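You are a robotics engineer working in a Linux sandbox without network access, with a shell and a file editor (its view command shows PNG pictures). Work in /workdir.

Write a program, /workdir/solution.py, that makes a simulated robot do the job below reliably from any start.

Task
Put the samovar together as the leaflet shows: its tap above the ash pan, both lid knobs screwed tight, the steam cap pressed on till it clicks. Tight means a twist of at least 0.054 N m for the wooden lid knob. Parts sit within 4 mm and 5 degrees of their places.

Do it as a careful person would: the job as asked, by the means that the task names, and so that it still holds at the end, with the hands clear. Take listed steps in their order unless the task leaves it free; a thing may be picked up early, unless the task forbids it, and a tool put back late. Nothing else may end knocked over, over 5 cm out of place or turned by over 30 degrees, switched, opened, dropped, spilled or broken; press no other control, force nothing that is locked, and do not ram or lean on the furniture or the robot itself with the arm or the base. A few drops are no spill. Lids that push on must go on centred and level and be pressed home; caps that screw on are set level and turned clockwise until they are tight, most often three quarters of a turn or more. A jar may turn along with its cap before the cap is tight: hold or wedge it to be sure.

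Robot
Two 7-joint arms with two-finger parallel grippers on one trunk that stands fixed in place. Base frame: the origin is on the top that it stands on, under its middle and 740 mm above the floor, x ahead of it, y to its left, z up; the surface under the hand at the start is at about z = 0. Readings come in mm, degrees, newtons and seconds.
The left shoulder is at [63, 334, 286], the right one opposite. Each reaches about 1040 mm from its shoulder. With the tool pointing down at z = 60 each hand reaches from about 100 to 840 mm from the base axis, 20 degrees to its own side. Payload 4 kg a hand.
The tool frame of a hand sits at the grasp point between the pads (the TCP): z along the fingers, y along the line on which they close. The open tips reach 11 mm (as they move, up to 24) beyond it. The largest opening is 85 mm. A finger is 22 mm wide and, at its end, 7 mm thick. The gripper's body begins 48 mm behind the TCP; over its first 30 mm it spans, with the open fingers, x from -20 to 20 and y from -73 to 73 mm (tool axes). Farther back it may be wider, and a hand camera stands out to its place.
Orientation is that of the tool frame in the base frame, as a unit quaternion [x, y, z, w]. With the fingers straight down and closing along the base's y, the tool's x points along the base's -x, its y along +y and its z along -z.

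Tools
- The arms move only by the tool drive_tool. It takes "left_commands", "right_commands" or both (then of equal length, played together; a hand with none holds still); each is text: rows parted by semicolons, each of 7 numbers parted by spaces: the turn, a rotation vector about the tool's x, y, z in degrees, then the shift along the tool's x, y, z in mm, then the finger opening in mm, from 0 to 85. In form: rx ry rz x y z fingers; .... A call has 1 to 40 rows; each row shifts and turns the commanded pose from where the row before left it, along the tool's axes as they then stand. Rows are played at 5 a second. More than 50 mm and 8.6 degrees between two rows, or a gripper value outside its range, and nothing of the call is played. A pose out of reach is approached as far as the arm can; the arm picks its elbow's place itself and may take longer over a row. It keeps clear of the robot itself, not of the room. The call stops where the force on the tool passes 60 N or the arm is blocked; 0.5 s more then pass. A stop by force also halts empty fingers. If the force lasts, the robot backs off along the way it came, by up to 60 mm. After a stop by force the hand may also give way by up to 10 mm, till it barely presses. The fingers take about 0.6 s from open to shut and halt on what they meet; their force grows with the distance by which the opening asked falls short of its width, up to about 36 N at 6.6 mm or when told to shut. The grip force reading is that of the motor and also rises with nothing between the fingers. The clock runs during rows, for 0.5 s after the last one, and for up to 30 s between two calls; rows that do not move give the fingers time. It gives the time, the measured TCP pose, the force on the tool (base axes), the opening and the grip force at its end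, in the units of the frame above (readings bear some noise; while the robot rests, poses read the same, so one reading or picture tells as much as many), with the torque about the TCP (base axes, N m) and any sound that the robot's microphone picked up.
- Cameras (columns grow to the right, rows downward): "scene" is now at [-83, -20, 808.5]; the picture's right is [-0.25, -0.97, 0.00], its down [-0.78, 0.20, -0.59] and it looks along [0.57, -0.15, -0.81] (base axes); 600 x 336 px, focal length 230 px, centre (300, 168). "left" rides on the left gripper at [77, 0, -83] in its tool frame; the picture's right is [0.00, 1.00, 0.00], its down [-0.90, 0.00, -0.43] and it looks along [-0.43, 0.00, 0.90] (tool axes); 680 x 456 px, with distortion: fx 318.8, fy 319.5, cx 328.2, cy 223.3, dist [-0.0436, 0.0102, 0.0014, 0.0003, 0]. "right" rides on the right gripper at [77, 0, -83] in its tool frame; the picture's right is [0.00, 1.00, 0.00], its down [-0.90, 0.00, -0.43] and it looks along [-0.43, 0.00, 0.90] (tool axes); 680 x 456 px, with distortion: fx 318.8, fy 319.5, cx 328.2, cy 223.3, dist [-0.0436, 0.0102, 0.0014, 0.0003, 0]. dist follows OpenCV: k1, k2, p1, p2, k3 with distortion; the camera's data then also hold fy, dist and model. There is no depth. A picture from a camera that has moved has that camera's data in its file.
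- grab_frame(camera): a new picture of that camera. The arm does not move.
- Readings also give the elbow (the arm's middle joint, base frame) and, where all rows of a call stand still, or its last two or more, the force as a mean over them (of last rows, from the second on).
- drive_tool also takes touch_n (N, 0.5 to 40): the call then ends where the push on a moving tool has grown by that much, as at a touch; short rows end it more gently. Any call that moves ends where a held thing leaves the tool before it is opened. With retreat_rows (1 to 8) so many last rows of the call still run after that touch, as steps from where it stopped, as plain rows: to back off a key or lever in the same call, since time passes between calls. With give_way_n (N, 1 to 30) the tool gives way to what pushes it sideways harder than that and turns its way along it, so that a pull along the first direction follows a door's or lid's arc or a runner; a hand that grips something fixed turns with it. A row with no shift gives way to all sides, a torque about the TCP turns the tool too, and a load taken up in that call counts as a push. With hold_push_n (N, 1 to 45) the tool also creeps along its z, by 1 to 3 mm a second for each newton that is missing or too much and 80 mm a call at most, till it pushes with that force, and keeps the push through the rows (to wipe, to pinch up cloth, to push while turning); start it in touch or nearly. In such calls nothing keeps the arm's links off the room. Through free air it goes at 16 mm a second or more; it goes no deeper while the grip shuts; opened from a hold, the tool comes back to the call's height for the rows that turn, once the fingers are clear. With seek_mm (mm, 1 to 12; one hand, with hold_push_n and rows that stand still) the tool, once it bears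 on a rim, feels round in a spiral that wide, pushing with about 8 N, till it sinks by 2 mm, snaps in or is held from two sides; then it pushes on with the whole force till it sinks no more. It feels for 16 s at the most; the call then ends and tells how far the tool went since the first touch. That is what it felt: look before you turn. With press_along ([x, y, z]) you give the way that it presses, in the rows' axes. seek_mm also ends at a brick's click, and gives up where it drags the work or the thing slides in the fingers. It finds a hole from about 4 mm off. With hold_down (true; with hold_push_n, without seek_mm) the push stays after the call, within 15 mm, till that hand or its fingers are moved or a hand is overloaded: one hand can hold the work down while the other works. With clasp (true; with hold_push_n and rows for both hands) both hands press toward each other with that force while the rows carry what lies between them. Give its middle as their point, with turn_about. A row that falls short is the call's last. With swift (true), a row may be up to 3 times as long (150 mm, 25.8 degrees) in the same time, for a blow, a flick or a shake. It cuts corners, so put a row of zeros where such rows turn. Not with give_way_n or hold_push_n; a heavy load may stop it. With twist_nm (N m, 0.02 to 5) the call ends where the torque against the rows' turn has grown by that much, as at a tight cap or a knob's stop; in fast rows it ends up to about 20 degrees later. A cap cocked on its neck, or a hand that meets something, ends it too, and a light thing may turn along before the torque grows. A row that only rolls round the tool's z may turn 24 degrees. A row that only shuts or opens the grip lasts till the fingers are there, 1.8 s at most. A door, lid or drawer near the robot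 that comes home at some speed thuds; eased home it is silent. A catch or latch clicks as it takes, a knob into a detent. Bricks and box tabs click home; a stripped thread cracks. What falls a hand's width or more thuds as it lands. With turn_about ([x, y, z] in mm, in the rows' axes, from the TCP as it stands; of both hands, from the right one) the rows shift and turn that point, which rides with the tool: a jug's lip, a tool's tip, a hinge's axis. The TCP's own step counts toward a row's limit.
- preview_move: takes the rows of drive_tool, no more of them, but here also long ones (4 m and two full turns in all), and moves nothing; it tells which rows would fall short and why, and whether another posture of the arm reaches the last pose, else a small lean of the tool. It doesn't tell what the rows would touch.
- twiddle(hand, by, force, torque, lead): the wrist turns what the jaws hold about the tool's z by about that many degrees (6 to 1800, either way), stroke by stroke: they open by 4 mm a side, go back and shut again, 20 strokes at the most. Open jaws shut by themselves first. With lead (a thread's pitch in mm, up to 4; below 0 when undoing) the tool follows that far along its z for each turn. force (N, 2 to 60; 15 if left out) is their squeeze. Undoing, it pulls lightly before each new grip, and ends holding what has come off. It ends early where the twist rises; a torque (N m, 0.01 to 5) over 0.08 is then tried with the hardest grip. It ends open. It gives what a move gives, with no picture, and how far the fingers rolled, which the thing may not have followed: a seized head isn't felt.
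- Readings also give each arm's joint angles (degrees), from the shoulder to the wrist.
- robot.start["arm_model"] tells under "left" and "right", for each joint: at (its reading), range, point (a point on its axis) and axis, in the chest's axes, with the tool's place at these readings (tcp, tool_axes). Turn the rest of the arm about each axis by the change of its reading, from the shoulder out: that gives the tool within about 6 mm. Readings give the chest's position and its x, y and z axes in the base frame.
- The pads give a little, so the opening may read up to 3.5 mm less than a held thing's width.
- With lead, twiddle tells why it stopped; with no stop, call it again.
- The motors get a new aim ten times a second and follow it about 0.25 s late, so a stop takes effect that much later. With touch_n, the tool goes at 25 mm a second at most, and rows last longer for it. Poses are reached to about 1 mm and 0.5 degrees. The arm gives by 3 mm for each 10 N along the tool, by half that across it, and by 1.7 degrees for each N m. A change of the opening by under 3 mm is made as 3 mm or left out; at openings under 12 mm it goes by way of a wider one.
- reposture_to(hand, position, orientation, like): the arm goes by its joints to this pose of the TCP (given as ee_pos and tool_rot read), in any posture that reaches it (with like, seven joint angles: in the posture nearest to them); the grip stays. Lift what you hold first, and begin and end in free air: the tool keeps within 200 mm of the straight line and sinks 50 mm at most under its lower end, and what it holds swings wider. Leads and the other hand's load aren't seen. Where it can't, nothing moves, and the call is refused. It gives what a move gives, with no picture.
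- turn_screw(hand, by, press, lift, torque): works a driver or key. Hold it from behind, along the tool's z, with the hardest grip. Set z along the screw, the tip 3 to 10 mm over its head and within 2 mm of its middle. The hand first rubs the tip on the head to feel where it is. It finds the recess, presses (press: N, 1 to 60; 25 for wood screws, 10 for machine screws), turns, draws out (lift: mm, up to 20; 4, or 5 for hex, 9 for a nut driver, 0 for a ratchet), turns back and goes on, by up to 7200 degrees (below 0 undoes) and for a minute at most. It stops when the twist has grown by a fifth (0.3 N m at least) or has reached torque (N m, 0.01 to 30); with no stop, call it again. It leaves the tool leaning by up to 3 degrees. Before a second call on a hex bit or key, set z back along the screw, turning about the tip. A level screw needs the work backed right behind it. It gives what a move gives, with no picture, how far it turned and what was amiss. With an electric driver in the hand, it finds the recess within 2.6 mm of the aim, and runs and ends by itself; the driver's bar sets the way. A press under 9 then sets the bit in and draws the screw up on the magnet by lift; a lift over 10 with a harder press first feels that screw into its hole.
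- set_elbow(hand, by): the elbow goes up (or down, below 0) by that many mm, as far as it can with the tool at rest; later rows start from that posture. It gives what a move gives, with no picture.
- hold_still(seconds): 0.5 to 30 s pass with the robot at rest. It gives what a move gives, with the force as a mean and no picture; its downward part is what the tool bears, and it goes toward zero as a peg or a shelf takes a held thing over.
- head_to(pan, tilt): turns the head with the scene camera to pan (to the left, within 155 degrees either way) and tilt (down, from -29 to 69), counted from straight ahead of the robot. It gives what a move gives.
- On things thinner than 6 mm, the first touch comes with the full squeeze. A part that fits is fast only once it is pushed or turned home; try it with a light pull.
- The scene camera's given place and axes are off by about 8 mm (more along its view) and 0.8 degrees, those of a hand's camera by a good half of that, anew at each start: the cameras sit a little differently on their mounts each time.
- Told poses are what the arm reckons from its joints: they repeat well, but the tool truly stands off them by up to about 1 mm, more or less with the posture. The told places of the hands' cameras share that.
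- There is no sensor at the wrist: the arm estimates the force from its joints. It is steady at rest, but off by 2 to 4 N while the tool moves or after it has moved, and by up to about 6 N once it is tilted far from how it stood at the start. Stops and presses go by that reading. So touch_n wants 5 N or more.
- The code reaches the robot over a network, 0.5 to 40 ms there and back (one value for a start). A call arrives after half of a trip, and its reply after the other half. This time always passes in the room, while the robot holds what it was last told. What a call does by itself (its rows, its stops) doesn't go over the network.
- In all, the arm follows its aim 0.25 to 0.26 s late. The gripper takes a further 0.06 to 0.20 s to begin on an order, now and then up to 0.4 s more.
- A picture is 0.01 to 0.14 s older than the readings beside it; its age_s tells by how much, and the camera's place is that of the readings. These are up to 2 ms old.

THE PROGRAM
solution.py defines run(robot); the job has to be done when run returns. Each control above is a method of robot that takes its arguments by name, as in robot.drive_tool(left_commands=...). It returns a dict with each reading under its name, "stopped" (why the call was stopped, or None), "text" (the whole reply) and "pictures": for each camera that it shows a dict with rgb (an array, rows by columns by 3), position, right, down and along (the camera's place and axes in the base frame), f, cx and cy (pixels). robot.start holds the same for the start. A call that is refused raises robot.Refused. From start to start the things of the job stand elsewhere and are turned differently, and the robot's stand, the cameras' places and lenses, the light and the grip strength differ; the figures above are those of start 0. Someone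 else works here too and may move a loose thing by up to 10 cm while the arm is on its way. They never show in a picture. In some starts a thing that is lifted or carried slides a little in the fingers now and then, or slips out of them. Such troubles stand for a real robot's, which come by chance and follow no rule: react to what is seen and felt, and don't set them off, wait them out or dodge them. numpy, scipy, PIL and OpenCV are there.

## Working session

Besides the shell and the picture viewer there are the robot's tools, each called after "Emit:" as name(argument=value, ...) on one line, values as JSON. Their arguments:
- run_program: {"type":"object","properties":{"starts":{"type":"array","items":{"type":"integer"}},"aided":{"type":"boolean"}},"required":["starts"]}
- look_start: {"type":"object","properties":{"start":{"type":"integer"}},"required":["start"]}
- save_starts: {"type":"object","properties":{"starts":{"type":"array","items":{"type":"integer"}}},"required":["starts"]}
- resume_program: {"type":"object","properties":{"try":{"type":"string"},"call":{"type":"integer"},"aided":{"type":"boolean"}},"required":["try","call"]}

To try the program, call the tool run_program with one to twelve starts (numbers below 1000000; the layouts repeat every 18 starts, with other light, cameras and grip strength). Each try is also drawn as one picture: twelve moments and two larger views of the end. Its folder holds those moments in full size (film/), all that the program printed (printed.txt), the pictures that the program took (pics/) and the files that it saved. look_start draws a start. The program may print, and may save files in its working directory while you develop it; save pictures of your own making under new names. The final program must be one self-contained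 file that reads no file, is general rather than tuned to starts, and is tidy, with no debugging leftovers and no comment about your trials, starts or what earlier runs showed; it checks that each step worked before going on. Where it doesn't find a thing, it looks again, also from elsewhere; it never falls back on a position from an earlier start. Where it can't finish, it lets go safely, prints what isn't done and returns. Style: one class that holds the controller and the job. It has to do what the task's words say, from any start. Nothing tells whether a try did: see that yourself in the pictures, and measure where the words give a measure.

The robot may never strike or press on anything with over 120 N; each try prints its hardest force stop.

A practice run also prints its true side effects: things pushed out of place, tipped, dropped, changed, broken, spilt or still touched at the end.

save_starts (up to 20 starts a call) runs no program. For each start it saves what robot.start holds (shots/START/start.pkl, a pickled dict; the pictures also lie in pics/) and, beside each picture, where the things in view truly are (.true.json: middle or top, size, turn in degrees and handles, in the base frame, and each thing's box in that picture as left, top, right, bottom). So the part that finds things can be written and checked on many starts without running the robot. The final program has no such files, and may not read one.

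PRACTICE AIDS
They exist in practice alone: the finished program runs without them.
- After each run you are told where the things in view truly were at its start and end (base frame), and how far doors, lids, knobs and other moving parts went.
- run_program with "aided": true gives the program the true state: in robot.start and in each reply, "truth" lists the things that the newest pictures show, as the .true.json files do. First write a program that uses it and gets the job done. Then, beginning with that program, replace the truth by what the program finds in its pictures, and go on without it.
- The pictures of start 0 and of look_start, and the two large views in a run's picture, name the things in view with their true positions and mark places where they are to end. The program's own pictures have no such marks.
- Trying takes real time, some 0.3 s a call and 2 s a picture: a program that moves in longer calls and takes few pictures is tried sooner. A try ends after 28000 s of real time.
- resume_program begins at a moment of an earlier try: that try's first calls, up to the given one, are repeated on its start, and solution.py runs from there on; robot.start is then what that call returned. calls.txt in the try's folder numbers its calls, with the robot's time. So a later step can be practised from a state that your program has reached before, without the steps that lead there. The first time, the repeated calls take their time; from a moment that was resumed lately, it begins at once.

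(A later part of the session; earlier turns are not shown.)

Emit:
run_program(starts=[132,133,134,135,136,137,138,139,140,141,142,149], aided=true)

```text
start 132: the program ran to its end; ended at 965 s after 516 calls; force stops 0; side effects: none; picture: runs/018_start132/film.png
truly, at the start (base frame, mm): samovar foot middle [474.0, -153.0, 42.0], turned 97.0 degrees; fire grate middle [611.0, -449.0, 22.0], turned 91.0 degrees; samovar boiler middle [450.0, -426.0, 71.0], turned 91.0 degrees; flue pipe middle [392.0, -564.0, 83.0], turned 91.0 degrees; boiler lid middle [443.0, 37.0, 19.0], turned 88.0 degrees; teapot crown middle [572.0, 6.0, 29.0], turned 88.0 degrees; porcelain teapot middle [524.0, 188.0, 41.0], turned 178.0 degrees; tea strainer middle [648.0, 163.0, 29.0], turned 88.0 degrees; teapot lid middle [403.0, 193.0, 23.0], turned 88.0 degrees; ash pan middle [608.0, -344.0, 21.0], turned 91.0 degrees; tap plug middle [489.0, -566.0, 35.0], turned 91.0 degrees; wooden lid knob middle [646.0, -22.0, 21.0], turned 88.0 degrees; wooden lid knob middle [648.0, 33.0, 21.0], turned 88.0 degrees; steam cap middle [650.0, 88.0, 17.0], turned 88.0 degrees; samovar leaflet middle [237.0, 56.0, 133.0], turned 87.0 degrees; teapot board middle [526.0, 108.0, 4.0], turned 88.0 degrees
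truly, at the end (base frame, mm): samovar foot middle [473.0, -153.0, 42.0], turned 96.0 degrees; fire grate middle [472.0, -154.0, 76.0], turned 132.0 degrees; samovar boiler middle [499.0, -151.0, 135.0], turned 95.0 degrees; flue pipe middle [472.0, -153.0, 167.0], turned 152.0 degrees; boiler lid middle [602.0, 66.0, 19.0], turned -37.0 degrees; teapot crown middle [542.0, -6.0, 38.0], turned 112.0 degrees; porcelain teapot middle [524.0, 188.0, 41.0], turned 178.0 degrees; tea strainer middle [648.0, 163.0, 29.0], turned 88.0 degrees; teapot lid middle [403.0, 193.0, 23.0], turned 88.0 degrees; ash pan middle [494.0, -151.0, 33.0], turned 96.0 degrees; tap plug middle [566.0, -146.0, 128.0], turned 95.0 degrees; wooden lid knob middle [565.0, 95.0, 34.0], turned -104.0 degrees; wooden lid knob middle [640.0, 38.0, 34.0], turned -100.0 degrees; steam cap middle [629.0, 101.0, 30.0], turned -106.0 degrees; teal t-shirt middle [184.0, -661.0, 31.0], its own corners (two of the hem, then the upper outer ends) [[150.0, -633.0, 2.0], [208.0, -644.0, 1.0], [270.0, -629.0, 1.0], [136.0, -698.0, 1.0]], the middle of its top edge [241.0, -676.0, 22.0], 20% lying open; boiler board middle [503.0, -450.0, 11.0], turned 91.0 degrees
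Setback with the right knob: it does not go in.
Setback with the right knob: it does not go in.
Setback with the right knob: it does not sit right.
Setback with the right knob: the samovar has been moved.
Stopped: the right knob would not go on.
Not put on: right knob, crown, teapot, strainer, teapot lid.

start 133: the program ran to its end; ended at 491 s after 258 calls; force stops 0; side effects: none; picture: runs/018_start133/film.png
truly, at the start (base frame, mm): samovar foot middle [472.0, -209.0, 42.0], turned 88.0 degrees; fire grate middle [626.0, -457.0, 22.0], turned 88.0 degrees; samovar boiler middle [466.0, -427.0, 71.0], turned 88.0 degrees; flue pipe middle [402.0, -562.0, 83.0], turned 88.0 degrees; boiler lid middle [435.0, 15.0, 19.0], turned 90.0 degrees; teapot crown middle [565.0, -10.0, 29.0], turned 90.0 degrees; porcelain teapot middle [510.0, 170.0, 41.0], turned 180.0 degrees; tea strainer middle [635.0, 150.0, 29.0], turned 90.0 degrees; teapot lid middle [389.0, 170.0, 23.0], turned 90.0 degrees; ash pan middle [628.0, -352.0, 21.0], turned 88.0 degrees; tap plug middle [499.0, -568.0, 35.0], turned 88.0 degrees; wooden lid knob middle [640.0, -35.0, 21.0], turned 90.0 degrees; wooden lid knob middle [640.0, 20.0, 21.0], turned 90.0 degrees; steam cap middle [640.0, 75.0, 17.0], turned 90.0 degrees; boiler board middle [518.0, -453.0, 11.0], turned 88.0 degrees; samovar leaflet middle [232.0, 59.0, 133.0], turned 91.0 degrees
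truly, at the end (base frame, mm): samovar foot middle [478.0, -192.0, 42.0], turned 65.0 degrees; fire grate middle [477.0, -192.0, 76.0], turned 120.0 degrees; samovar boiler middle [352.0, -328.0, 61.0], turned -10.0 degrees; flue pipe middle [402.0, -562.0, 83.0], turned 88.0 degrees; boiler lid middle [435.0, 15.0, 19.0], turned 90.0 degrees; teapot crown middle [565.0, -10.0, 29.0], turned 90.0 degrees; porcelain teapot middle [510.0, 170.0, 41.0], turned 180.0 degrees; tea strainer middle [635.0, 150.0, 29.0], turned 90.0 degrees; teapot lid middle [389.0, 170.0, 23.0], turned 90.0 degrees; ash pan middle [497.0, -200.0, 33.0], turned 65.0 degrees; tap plug middle [499.0, -568.0, 35.0], turned 88.0 degrees; wooden lid knob middle [640.0, -35.0, 21.0], turned 90.0 degrees; wooden lid knob middle [640.0, 20.0, 21.0], turned 90.0 degrees; steam cap middle [640.0, 75.0, 17.0], turned 90.0 degrees; teal t-shirt middle [184.0, -661.0, 31.0], its own corners (two of the hem, then the upper outer ends) [[150.0, -633.0, 2.0], [208.0, -644.0, 1.0], [270.0, -629.0, 1.0], [136.0, -698.0, 1.0]], the middle of its top edge [241.0, -676.0, 22.0], 20% lying open; boiler board middle [518.0, -453.0, 11.0], turned 88.0 degrees
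Setback with the boiler: it is not on its seat.
Setback with the boiler: it slipped out of the fingers.
Stopped: the boiler cannot be found.
Not put on: boiler, tap plug, flue pipe, lid, steam cap, left knob, right knob, crown, teapot, strainer, teapot lid.

start 134: the program ran to its end; ended at 891 s after 436 calls; force stops 0; side effects: none; picture: runs/018_start134/film.png
truly, at the start (base frame, mm): samovar foot middle [502.0, -192.0, 42.0], turned 99.0 degrees; fire grate middle [618.0, -449.0, 22.0], turned 95.0 degrees; samovar boiler middle [456.0, -438.0, 71.0], turned 95.0 degrees; flue pipe middle [408.0, -579.0, 83.0], turned 95.0 degrees; boiler lid middle [435.0, 15.0, 19.0], turned 90.0 degrees; teapot crown middle [565.0, -10.0, 29.0], turned 90.0 degrees; porcelain teapot middle [510.0, 170.0, 41.0], turned 180.0 degrees; tea strainer middle [635.0, 150.0, 29.0], turned 90.0 degrees; teapot lid middle [389.0, 170.0, 23.0], turned 90.0 degrees; ash pan middle [608.0, -345.0, 21.0], turned 95.0 degrees; tap plug middle [505.0, -574.0, 35.0], turned 95.0 degrees; wooden lid knob middle [640.0, -35.0, 21.0], turned 90.0 degrees; wooden lid knob middle [640.0, 20.0, 21.0], turned 90.0 degrees; steam cap middle [640.0, 75.0, 17.0], turned 90.0 degrees; boiler board middle [511.0, -458.0, 11.0], turned 95.0 degrees; samovar leaflet middle [227.0, 79.0, 133.0], turned 86.0 degrees
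truly, at the end (base frame, mm): samovar foot middle [501.0, -192.0, 42.0], turned 99.0 degrees; fire grate middle [501.0, -192.0, 76.0], turned 135.0 degrees; samovar boiler middle [527.0, -189.0, 135.0], turned 97.0 degrees; flue pipe middle [499.0, -193.0, 167.0], turned 141.0 degrees; boiler lid middle [499.0, -193.0, 201.0], turned 93.0 degrees; teapot crown middle [500.0, -193.0, 249.0], turned 70.0 degrees; porcelain teapot middle [500.0, -192.0, 295.0], turned 99.0 degrees; tea strainer middle [498.0, -192.0, 317.0], turned 69.0 degrees; teapot lid middle [499.0, -192.0, 346.0], turned 39.0 degrees; ash pan middle [520.0, -189.0, 33.0], turned 99.0 degrees; tap plug middle [593.0, -180.0, 128.0], turned 65.0 degrees; wooden lid knob middle [502.0, -240.0, 216.0], turned 20.0 degrees; wooden lid knob middle [497.0, -146.0, 216.0], turned 29.0 degrees; steam cap middle [455.0, -195.0, 212.0], turned 26.0 degrees; teal t-shirt middle [184.0, -661.0, 31.0], its own corners (two of the hem, then the upper outer ends) [[150.0, -633.0, 2.0], [208.0, -644.0, 1.0], [270.0, -629.0, 1.0], [136.0, -698.0, 1.0]], the middle of its top edge [241.0, -676.0, 22.0], 20% lying open; boiler board middle [510.0, -458.0, 11.0], turned 95.0 degrees
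The samovar is assembled.

start 135: the program ran to its end; ended at 903 s after 436 calls; force stops 0; side effects: none; picture: runs/018_start135/film.png
truly, at the start (base frame, mm): samovar foot middle [464.0, -176.0, 42.0], turned 68.0 degrees; fire grate middle [612.0, -452.0, 22.0], turned 92.0 degrees; samovar boiler middle [451.0, -432.0, 71.0], turned 92.0 degrees; flue pipe middle [396.0, -571.0, 83.0], turned 92.0 degrees; boiler lid middle [440.0, 23.0, 19.0], turned 92.0 degrees; teapot crown middle [571.0, 3.0, 29.0], turned 92.0 degrees; porcelain teapot middle [510.0, 181.0, 41.0], turned -178.0 degrees; tea strainer middle [635.0, 165.0, 29.0], turned 92.0 degrees; teapot lid middle [389.0, 176.0, 23.0], turned 92.0 degrees; ash pan middle [608.0, -347.0, 21.0], turned 92.0 degrees; tap plug middle [493.0, -571.0, 35.0], turned 92.0 degrees; wooden lid knob middle [647.0, -19.0, 21.0], turned 92.0 degrees; wooden lid knob middle [645.0, 35.0, 21.0], turned 92.0 degrees; steam cap middle [643.0, 90.0, 17.0], turned 92.0 degrees; boiler board middle [504.0, -455.0, 11.0], turned 92.0 degrees
truly, at the end (base frame, mm): samovar foot middle [463.0, -176.0, 42.0], turned 68.0 degrees; samovar boiler middle [487.0, -187.0, 135.0], turned 67.0 degrees; flue pipe middle [461.0, -176.0, 167.0], turned 157.0 degrees; boiler lid middle [461.0, -176.0, 201.0], turned 66.0 degrees; teapot crown middle [461.0, -176.0, 249.0], turned 69.0 degrees; porcelain teapot middle [461.0, -175.0, 295.0], turned 68.0 degrees; tea strainer middle [461.0, -175.0, 317.0], turned 70.0 degrees; teapot lid middle [461.0, -175.0, 346.0], turned 70.0 degrees; wooden lid knob middle [442.0, -219.0, 216.0], turned 155.0 degrees; wooden lid knob middle [480.0,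 -133.0, 216.0], turned 94.0 degrees; steam cap middle [421.0, -158.0, 212.0], turned -6.0 degrees; teal t-shirt middle [184.0, -661.0, 31.0], its own corners (two of the hem, then the upper outer ends) [[150.0, -633.0, 2.0], [208.0, -644.0, 1.0], [270.0, -629.0, 1.0], [136.0, -698.0, 1.0]], the middle of its top edge [241.0, -676.0, 22.0], 20% lying open; boiler board middle [504.0, -455.0, 11.0], turned 92.0 degrees
Setback with the tap plug: it stands a little differently than was thought.
The samovar is assembled.

start 136: the program ran to its end; ended at 889 s after 427 calls; force stops 0; side effects: none; picture: runs/018_start136/film.png
truly, at the start (base frame, mm): samovar foot middle [484.0, -212.0, 42.0], turned 90.0 degrees; fire grate middle [623.0, -450.0, 22.0], turned 90.0 degrees; samovar boiler middle [462.0, -425.0, 71.0], turned 90.0 degrees; flue pipe middle [403.0, -562.0, 83.0], turned 90.0 degrees; boiler lid middle [435.0, 15.0, 19.0], turned 90.0 degrees; teapot crown middle [565.0, -10.0, 29.0], turned 90.0 degrees; porcelain teapot middle [510.0, 170.0, 41.0], turned 180.0 degrees; tea strainer middle [635.0, 150.0, 29.0], turned 90.0 degrees; teapot lid middle [389.0, 170.0, 23.0], turned 90.0 degrees; ash pan middle [622.0, -345.0, 21.0], turned 90.0 degrees; tap plug middle [500.0, -565.0, 35.0], turned 90.0 degrees; wooden lid knob middle [640.0, -35.0, 21.0], turned 90.0 degrees; wooden lid knob middle [640.0, 20.0, 21.0], turned 90.0 degrees; steam cap middle [640.0, 75.0, 17.0], turned 90.0 degrees; teapot board middle [515.0, 90.0, 4.0], turned 90.0 degrees; samovar leaflet middle [201.0, 59.0, 133.0], turned 92.0 degrees
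truly, at the end (base frame, mm): samovar foot middle [484.0, -212.0, 42.0], turned 90.0 degrees; fire grate middle [484.0, -212.0, 76.0], turned 126.0 degrees; samovar boiler middle [510.0, -213.0, 135.0], turned 88.0 degrees; flue pipe middle [483.0, -212.0, 167.0], turned 146.0 degrees; boiler lid middle [483.0, -212.0, 201.0], turned 86.0 degrees; teapot crown middle [483.0, -212.0, 249.0], turned 91.0 degrees; porcelain teapot middle [483.0, -212.0, 295.0], turned 90.0 degrees; tea strainer middle [482.0, -212.0, 317.0], turned 59.0 degrees; teapot lid middle [482.0, -213.0, 346.0], turned 60.0 degrees; ash pan middle [503.0, -212.0, 33.0], turned 90.0 degrees; wooden lid knob middle [479.0, -259.0, 216.0], turned 15.0 degrees; wooden lid knob middle [486.0, -165.0, 216.0], turned 109.0 degrees; steam cap middle [439.0, -209.0, 212.0], turned 14.0 degrees; teal t-shirt middle [184.0, -661.0, 31.0], its own corners (two of the hem, then the upper outer ends) [[150.0, -633.0, 2.0], [208.0, -644.0, 1.0], [270.0, -629.0, 1.0], [136.0, -698.0, 1.0]], the middle of its top edge [241.0, -676.0, 22.0], 20% lying open; boiler board middle [515.0, -450.0, 11.0], turned 90.0 degrees
The samovar is assembled.

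start 137: the program ran to its end; ended at 941 s after 475 calls; force stops 0; side effects: none; picture: runs/018_start137/film.png
truly, at the start (base frame, mm): samovar foot middle [516.0, -187.0, 42.0], turned 87.0 degrees; fire grate middle [613.0, -456.0, 22.0], turned 89.0 degrees; samovar boiler middle [453.0, -430.0, 71.0], turned 89.0 degrees; flue pipe middle [392.0, -566.0, 83.0], turned 89.0 degrees; boiler lid middle [435.0, 15.0, 19.0], turned 90.0 degrees; teapot crown middle [565.0, -10.0, 29.0], turned 90.0 degrees; porcelain teapot middle [510.0, 170.0, 41.0], turned 180.0 degrees; tea strainer middle [635.0, 150.0, 29.0], turned 90.0 degrees; teapot lid middle [389.0, 170.0, 23.0], turned 90.0 degrees; ash pan middle [613.0, -351.0, 21.0], turned 89.0 degrees; tap plug middle [489.0, -570.0, 35.0], turned 89.0 degrees; wooden lid knob middle [640.0, -35.0, 21.0], turned 90.0 degrees; wooden lid knob middle [640.0, 20.0, 21.0], turned 90.0 degrees; steam cap middle [640.0, 75.0, 17.0], turned 90.0 degrees; teapot board middle [515.0, 90.0, 4.0], turned 90.0 degrees; boiler board middle [505.0, -455.0, 11.0], turned 89.0 degrees
truly, at the end (base frame, mm): samovar foot middle [515.0, -187.0, 42.0], turned 86.0 degrees; fire grate middle [516.0, -187.0, 76.0], turned 121.0 degrees; samovar boiler middle [541.0, -190.0, 135.0], turned 83.0 degrees; flue pipe middle [514.0, -186.0, 167.0], turned 139.0 degrees; boiler lid middle [514.0, -186.0, 201.0], turned 80.0 degrees; teapot crown middle [515.0, -186.0, 249.0], turned 86.0 degrees; porcelain teapot middle [514.0, -185.0, 295.0], turned 85.0 degrees; tea strainer middle [513.0, -184.0, 317.0], turned 56.0 degrees; teapot lid middle [513.0, -184.0, 346.0], turned 56.0 degrees; ash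 pan middle [535.0, -189.0, 33.0], turned 86.0 degrees; wooden lid knob middle [507.0, -232.0, 216.0], turned 9.0 degrees; wooden lid knob middle [522.0, -140.0, 216.0], turned 101.0 degrees; steam cap middle [471.0, -179.0, 212.0], turned 8.0 degrees; teal t-shirt middle [184.0, -661.0, 31.0], its own corners (two of the hem, then the upper outer ends) [[150.0, -633.0, 2.0], [208.0, -644.0, 1.0], [270.0, -629.0, 1.0], [136.0, -698.0, 1.0]], the middle of its top edge [241.0, -676.0, 22.0], 20% lying open; boiler board middle [505.0, -455.0, 11.0], turned 89.0 degrees
The samovar is assembled.

start 138: the program ran to its end; ended at 523 s after 324 calls; force stops 0; side effects: none; picture: runs/018_start138/film.png
truly, at the start (base frame, mm): samovar foot middle [493.0, -167.0, 42.0], turned 80.0 degrees; fire grate middle [615.0, -440.0, 22.0], turned 93.0 degrees; samovar boiler middle [453.0, -425.0, 71.0], turned 93.0 degrees; flue pipe middle [402.0, -565.0, 83.0], turned 93.0 degrees; boiler lid middle [435.0, 15.0, 19.0], turned 90.0 degrees; teapot crown middle [565.0, -10.0, 29.0], turned 90.0 degrees; porcelain teapot middle [510.0, 170.0, 41.0], turned 180.0 degrees; tea strainer middle [635.0, 150.0, 29.0], turned 90.0 degrees; teapot lid middle [389.0, 170.0, 23.0], turned 90.0 degrees; ash pan middle [608.0, -336.0, 21.0], turned 93.0 degrees; tap plug middle [499.0, -562.0, 35.0], turned 93.0 degrees; wooden lid knob middle [640.0, -35.0, 21.0], turned 90.0 degrees; wooden lid knob middle [640.0, 20.0, 21.0], turned 90.0 degrees; steam cap middle [640.0, 75.0, 17.0], turned 90.0 degrees; boiler board middle [507.0, -447.0, 11.0], turned 93.0 degrees; samovar leaflet middle [219.0, 69.0, 133.0], turned 85.0 degrees
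truly, at the end (base frame, mm): samovar foot middle [485.0, -180.0, 42.0], turned 87.0 degrees; samovar boiler middle [510.0, -188.0, 135.0], turned 75.0 degrees; flue pipe middle [402.0, -565.0, 83.0], turned 93.0 degrees; boiler lid middle [435.0, 15.0, 19.0], turned 90.0 degrees; teapot crown middle [565.0, -10.0, 29.0], turned 90.0 degrees; porcelain teapot middle [510.0, 170.0, 41.0], turned 180.0 degrees; tea strainer middle [635.0, 150.0, 29.0], turned 90.0 degrees; teapot lid middle [389.0, 170.0, 23.0], turned 90.0 degrees; ash pan middle [506.0, -182.0, 33.0], turned 87.0 degrees; wooden lid knob middle [640.0, -35.0, 21.0], turned 90.0 degrees; wooden lid knob middle [640.0, 20.0, 21.0], turned 90.0 degrees; steam cap middle [640.0, 75.0, 17.0], turned 90.0 degrees; teal t-shirt middle [184.0, -661.0, 31.0], its own corners (two of the hem, then the upper outer ends) [[150.0, -633.0, 2.0], [208.0, -644.0, 1.0], [270.0, -629.0, 1.0], [136.0, -698.0, 1.0]], the middle of its top edge [241.0, -676.0, 22.0], 20% lying open; boiler board middle [507.0, -447.0, 11.0], turned 93.0 degrees
Setback with the boiler: it does not sit right.
Setback with the boiler: the samovar has been moved.
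Setback with the tap plug: the samovar has been moved.
Stopped: the foot cannot be found.
Not put on: tap plug, flue pipe, lid, steam cap, left knob, right knob, crown, teapot, strainer, teapot lid.

start 139: the program ran to its end; ended at 922 s after 465 calls; force stops 0; side effects: none; picture: runs/018_start139/film.png
truly, at the start (base frame, mm): samovar foot middle [474.0, -192.0, 42.0], turned 101.0 degrees; fire grate middle [628.0, -447.0, 22.0], turned 91.0 degrees; samovar boiler middle [466.0, -425.0, 71.0], turned 91.0 degrees; flue pipe middle [410.0, -564.0, 83.0], turned 91.0 degrees; boiler lid middle [448.0, 21.0, 19.0], turned 93.0 degrees; teapot crown middle [579.0, 2.0, 29.0], turned 93.0 degrees; porcelain teapot middle [517.0, 179.0, 41.0], turned -177.0 degrees; tea strainer middle [642.0, 165.0, 29.0], turned 93.0 degrees; teapot lid middle [396.0, 174.0, 23.0], turned 93.0 degrees; ash pan middle [624.0, -342.0, 21.0], turned 91.0 degrees; tap plug middle [507.0, -565.0, 35.0], turned 91.0 degrees; wooden lid knob middle [655.0, -20.0, 21.0], turned 93.0 degrees; wooden lid knob middle [653.0, 35.0, 21.0], turned 93.0 degrees; steam cap middle [651.0, 90.0, 17.0], turned 93.0 degrees; boiler board middle [520.0, -449.0, 11.0], turned 91.0 degrees; samovar leaflet middle [238.0, 101.0, 133.0], turned 90.0 degrees
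truly, at the end (base frame, mm): samovar foot middle [474.0, -192.0, 42.0], turned 101.0 degrees; fire grate middle [473.0, -191.0, 76.0], turned 137.0 degrees; samovar boiler middle [500.0, -188.0, 135.0], turned 97.0 degrees; flue pipe middle [473.0, -191.0, 167.0], turned 120.0 degrees; boiler lid middle [472.0, -191.0, 201.0], turned 92.0 degrees; teapot crown middle [472.0, -191.0, 249.0], turned 74.0 degrees; porcelain teapot middle [473.0, -191.0, 295.0], turned 101.0 degrees; tea strainer middle [472.0, -191.0, 317.0], turned 73.0 degrees; teapot lid middle [472.0, -191.0, 346.0], turned 43.0 degrees; ash pan middle [494.0, -189.0, 33.0], turned 101.0 degrees; tap plug middle [567.0, -180.0, 128.0], turned 97.0 degrees; wooden lid knob middle [474.0, -238.0, 216.0], turned 26.0 degrees; wooden lid knob middle [471.0, -144.0, 216.0], turned 33.0 degrees; steam cap middle [428.0, -193.0, 212.0], turned 35.0 degrees; teal t-shirt middle [184.0, -661.0, 31.0], its own corners (two of the hem, then the upper outer ends) [[150.0, -633.0, 2.0], [208.0, -644.0, 1.0], [270.0, -629.0, 1.0], [136.0, -698.0, 1.0]], the middle of its top edge [241.0, -676.0, 22.0], 20% lying open; boiler board middle [520.0, -449.0, 11.0], turned 91.0 degrees
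The samovar is assembled.

start 140: the program ran to its end; ended at 885 s after 433 calls; force stops 0; side effects: none; picture: runs/018_start140/film.png
truly, at the start (base frame, mm): samovar foot middle [496.0, -201.0, 42.0], turned 83.0 degrees; fire grate middle [619.0, -459.0, 22.0], turned 89.0 degrees; samovar boiler middle [459.0, -430.0, 71.0], turned 89.0 degrees; flue pipe middle [397.0, -566.0, 83.0], turned 89.0 degrees; boiler lid middle [435.0, 15.0, 19.0], turned 90.0 degrees; teapot crown middle [565.0, -10.0, 29.0], turned 90.0 degrees; porcelain teapot middle [510.0, 170.0, 41.0], turned 180.0 degrees; tea strainer middle [635.0, 150.0, 29.0], turned 90.0 degrees; teapot lid middle [389.0, 170.0, 23.0], turned 90.0 degrees; ash pan middle [621.0, -354.0, 21.0], turned 89.0 degrees; tap plug middle [494.0, -571.0, 35.0], turned 89.0 degrees; wooden lid knob middle [640.0, -35.0, 21.0], turned 90.0 degrees; wooden lid knob middle [640.0, 20.0, 21.0], turned 90.0 degrees; steam cap middle [640.0, 75.0, 17.0], turned 90.0 degrees; boiler board middle [511.0, -457.0, 11.0], turned 89.0 degrees; samovar leaflet middle [219.0, 62.0, 133.0], turned 94.0 degrees
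truly, at the end (base frame, mm): samovar foot middle [495.0, -201.0, 42.0], turned 83.0 degrees; fire grate middle [495.0, -201.0, 76.0], turned 119.0 degrees; samovar boiler middle [521.0, -205.0, 135.0], turned 81.0 degrees; flue pipe middle [494.0, -200.0, 167.0], turned 137.0 degrees; boiler lid middle [494.0, -200.0, 201.0], turned 78.0 degrees; teapot crown middle [494.0, -200.0, 249.0], turned 83.0 degrees; porcelain teapot middle [493.0, -200.0, 295.0], turned 83.0 degrees; tea strainer middle [491.0, -199.0, 317.0], turned 53.0 degrees; teapot lid middle [491.0, -199.0, 346.0], turned 53.0 degrees; ash pan middle [515.0, -203.0, 33.0], turned 83.0 degrees; wooden lid knob middle [484.0, -246.0, 216.0], turned 7.0 degrees; wooden lid knob middle [503.0, -154.0, 216.0], turned 98.0 degrees; steam cap middle [451.0, -191.0, 212.0], turned 5.0 degrees; teal t-shirt middle [184.0, -661.0, 31.0], its own corners (two of the hem, then the upper outer ends) [[150.0, -633.0, 2.0], [208.0, -644.0, 1.0], [270.0, -629.0, 1.0], [136.0, -698.0, 1.0]], the middle of its top edge [241.0, -676.0, 22.0], 20% lying open; boiler board middle [511.0, -457.0, 11.0], turned 89.0 degrees
The samovar is assembled.

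start 141: the program ran to its end; ended at 393 s after 257 calls; force stops 0; side effects: none; picture: runs/018_start141/film.png
truly, at the start (base frame, mm): samovar foot middle [505.0, -216.0, 42.0], turned 91.0 degrees; fire grate middle [610.0, -456.0, 22.0], turned 91.0 degrees; samovar boiler middle [449.0, -434.0, 71.0], turned 91.0 degrees; flue pipe middle [392.0, -572.0, 83.0], turned 91.0 degrees; boiler lid middle [448.0, 12.0, 19.0], turned 90.0 degrees; teapot crown middle [578.0, -13.0, 29.0], turned 90.0 degrees; porcelain teapot middle [523.0, 167.0, 41.0], turned -180.0 degrees; tea strainer middle [648.0, 147.0, 29.0], turned 90.0 degrees; teapot lid middle [402.0, 167.0, 23.0], turned 90.0 degrees; ash pan middle [608.0, -351.0, 21.0], turned 91.0 degrees; tap plug middle [489.0, -573.0, 35.0], turned 91.0 degrees; wooden lid knob middle [653.0, -38.0, 21.0], turned 90.0 degrees; wooden lid knob middle [653.0, 17.0, 21.0], turned 90.0 degrees; steam cap middle [653.0, 72.0, 17.0], turned 90.0 degrees; boiler board middle [502.0, -458.0, 11.0], turned 91.0 degrees; samovar leaflet middle [233.0, 144.0, 133.0], turned 87.0 degrees
truly, at the end (base frame, mm): samovar foot middle [511.0, -218.0, 42.0], turned 93.0 degrees; fire grate middle [510.0, -218.0, 76.0], turned 129.0 degrees; samovar boiler middle [537.0, -217.0, 135.0], turned 94.0 degrees; flue pipe middle [392.0, -572.0, 83.0], turned 91.0 degrees; boiler lid middle [448.0, 12.0, 19.0], turned 90.0 degrees; teapot crown middle [578.0, -13.0, 29.0], turned 90.0 degrees; porcelain teapot middle [523.0, 167.0, 41.0], turned -180.0 degrees; tea strainer middle [648.0, 147.0, 29.0], turned 90.0 degrees; teapot lid middle [402.0, 167.0, 23.0], turned 90.0 degrees; ash pan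 middle [531.0, -217.0, 33.0], turned 93.0 degrees; tap plug middle [494.0, -577.0, 42.0], turned 86.0 degrees; wooden lid knob middle [653.0, -38.0, 21.0], turned 90.0 degrees; wooden lid knob middle [653.0, 17.0, 21.0], turned 90.0 degrees; steam cap middle [653.0, 72.0, 17.0], turned 90.0 degrees; teal t-shirt middle [184.0, -661.0, 31.0], its own corners (two of the hem, then the upper outer ends) [[150.0, -633.0, 2.0], [208.0, -644.0, 1.0], [270.0, -629.0, 1.0], [136.0, -698.0, 1.0]], the middle of its top edge [241.0, -676.0, 22.0], 20% lying open; boiler board middle [502.0, -458.0, 11.0], turned 91.0 degrees
Setback with the tap plug: it does not go in.
Setback with the tap plug: it is not where it was.
Setback with the tap plug: it stands a little differently than was thought.
Setback with the tap plug: the grip is not as it should be.
Stopped: the tap plug would not go on.
Not put on: tap plug, flue pipe, lid, steam cap, left knob, right knob, crown, teapot, strainer, teapot lid.

start 142: the program ran to its end; ended at 1004 s after 521 calls; force stops 0; side effects: none; picture: runs/018_start142/film.png
truly, at the start (base frame, mm): samovar foot middle [514.0, -176.0, 42.0], turned 109.0 degrees; fire grate middle [618.0, -460.0, 22.0], turned 92.0 degrees; samovar boiler middle [457.0, -439.0, 71.0], turned 92.0 degrees; flue pipe middle [402.0, -578.0, 83.0], turned 92.0 degrees; boiler lid middle [433.0, 20.0, 19.0], turned 89.0 degrees; teapot crown middle [563.0, -8.0, 29.0], turned 89.0 degrees; porcelain teapot middle [512.0, 173.0, 41.0], turned 179.0 degrees; tea strainer middle [636.0, 150.0, 29.0], turned 89.0 degrees; teapot lid middle [391.0, 176.0, 23.0], turned 89.0 degrees; ash pan middle [614.0, -355.0, 21.0], turned 92.0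 degrees; tap plug middle [499.0, -578.0, 35.0], turned 92.0 degrees; wooden lid knob middle [637.0, -35.0, 21.0], turned 89.0 degrees; wooden lid knob middle [638.0, 20.0, 21.0], turned 89.0 degrees; steam cap middle [640.0, 75.0, 17.0], turned 89.0 degrees; boiler board middle [511.0, -463.0, 11.0], turned 92.0 degrees; teapot board middle [515.0, 93.0, 4.0], turned 89.0 degrees
truly, at the end (base frame, mm): samovar foot middle [511.0, -197.0, 42.0], turned 115.0 degrees; fire grate middle [512.0, -197.0, 76.0], turned 116.0 degrees; samovar boiler middle [535.0, -186.0, 135.0], turned 113.0 degrees; boiler lid middle [510.0, -197.0, 201.0], turned 110.0 degrees; teapot crown middle [510.0, -197.0, 249.0], turned 84.0 degrees; porcelain teapot middle [510.0, -197.0, 295.0], turned 115.0 degrees; tea strainer middle [509.0, -197.0, 317.0], turned 84.0 degrees; teapot lid middle [508.0, -198.0, 346.0], turned 54.0 degrees; ash pan middle [530.0, -188.0, 33.0], turned 116.0 degrees; tap plug middle [598.0, -160.0, 128.0], turned 113.0 degrees; wooden lid knob middle [527.0, -242.0, 216.0], turned 42.0 degrees; wooden lid knob middle [494.0, -153.0, 216.0], turned 41.0 degrees; steam cap middle [469.0, -212.0, 212.0], turned 41.0 degrees; teal t-shirt middle [184.0, -661.0, 31.0], its own corners (two of the hem, then the upper outer ends) [[150.0, -633.0, 2.0], [208.0, -644.0, 1.0], [270.0, -629.0, 1.0], [136.0, -698.0, 1.0]], the middle of its top edge [241.0, -676.0, 22.0], 20% lying open; boiler board middle [510.0, -463.0, 11.0], turned 92.0 degrees
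Setback with the boiler: it is not on its seat.
Setback with the boiler: the samovar has been moved.
The samovar is assembled.

start 149: the program ran to its end; ended at 668 s after 288 calls; force stops 0; side effects: none; picture: runs/018_start149/film.png
truly, at the start (base frame, mm): samovar foot middle [378.0, 84.0, 42.0], turned 56.0 degrees; fire grate middle [268.0, -197.0, 22.0], turned 46.0 degrees; samovar boiler middle [171.0, -66.0, 71.0], turned 46.0 degrees; flue pipe middle [33.0, -122.0, 83.0], turned 46.0 degrees; boiler lid middle [469.0, 257.0, 19.0], turned 52.0 degrees; teapot crown middle [556.0, 157.0, 29.0], turned 52.0 degrees; porcelain teapot middle [624.0, 333.0, 41.0], turned 142.0 degrees; tea strainer middle [710.0, 239.0, 29.0], turned 52.0 degrees; teapot lid middle [529.0, 407.0, 23.0], turned 52.0 degrees; ash pan middle [341.0, -121.0, 21.0], turned 46.0 degrees; tap plug middle [100.0, -192.0, 35.0], turned 46.0 degrees; wooden lid knob middle [599.0, 91.0, 21.0], turned 52.0 degrees; wooden lid knob middle [634.0, 134.0, 21.0], turned 52.0 degrees; steam cap middle [668.0, 177.0, 17.0], turned 52.0 degrees; samovar leaflet middle [374.0, 519.0, 133.0], turned 43.0 degrees; teapot board middle [579.0, 267.0, 4.0], turned 52.0 degrees
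truly, at the end (base frame, mm): samovar foot middle [432.0, 80.0, 42.0], turned 76.0 degrees; fire grate middle [268.0, -197.0, 22.0], turned 46.0 degrees; samovar boiler middle [171.0, -66.0, 71.0], turned 46.0 degrees; flue pipe middle [33.0, -122.0, 83.0], turned 46.0 degrees; boiler lid middle [470.0, 258.0, 19.0], turned 52.0 degrees; teapot crown middle [556.0, 157.0, 29.0], turned 52.0 degrees; porcelain teapot middle [625.0, 333.0, 41.0], turned 142.0 degrees; tea strainer middle [710.0, 240.0, 29.0], turned 52.0 degrees; teapot lid middle [529.0, 408.0, 23.0], turned 52.0 degrees; ash pan middle [454.0, 75.0, 33.0], turned 76.0 degrees; tap plug middle [100.0, -192.0, 35.0], turned 46.0 degrees; wooden lid knob middle [600.0, 91.0, 21.0], turned 52.0 degrees; wooden lid knob middle [634.0, 135.0, 21.0], turned 52.0 degrees; steam cap middle [668.0, 178.0, 17.0], turned 52.0 degrees; samovar leaflet middle [374.0, 519.0, 133.0], turned 43.0 degrees
Setback with the ash pan: the samovar has been moved.
Setback with the ash pan: it is not where it was.
Stopped: the grate cannot be found.
Not put on: grate, boiler, tap plug, flue pipe, lid, steam cap, left knob, right knob, crown, teapot, strainer, teapot lid.
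```

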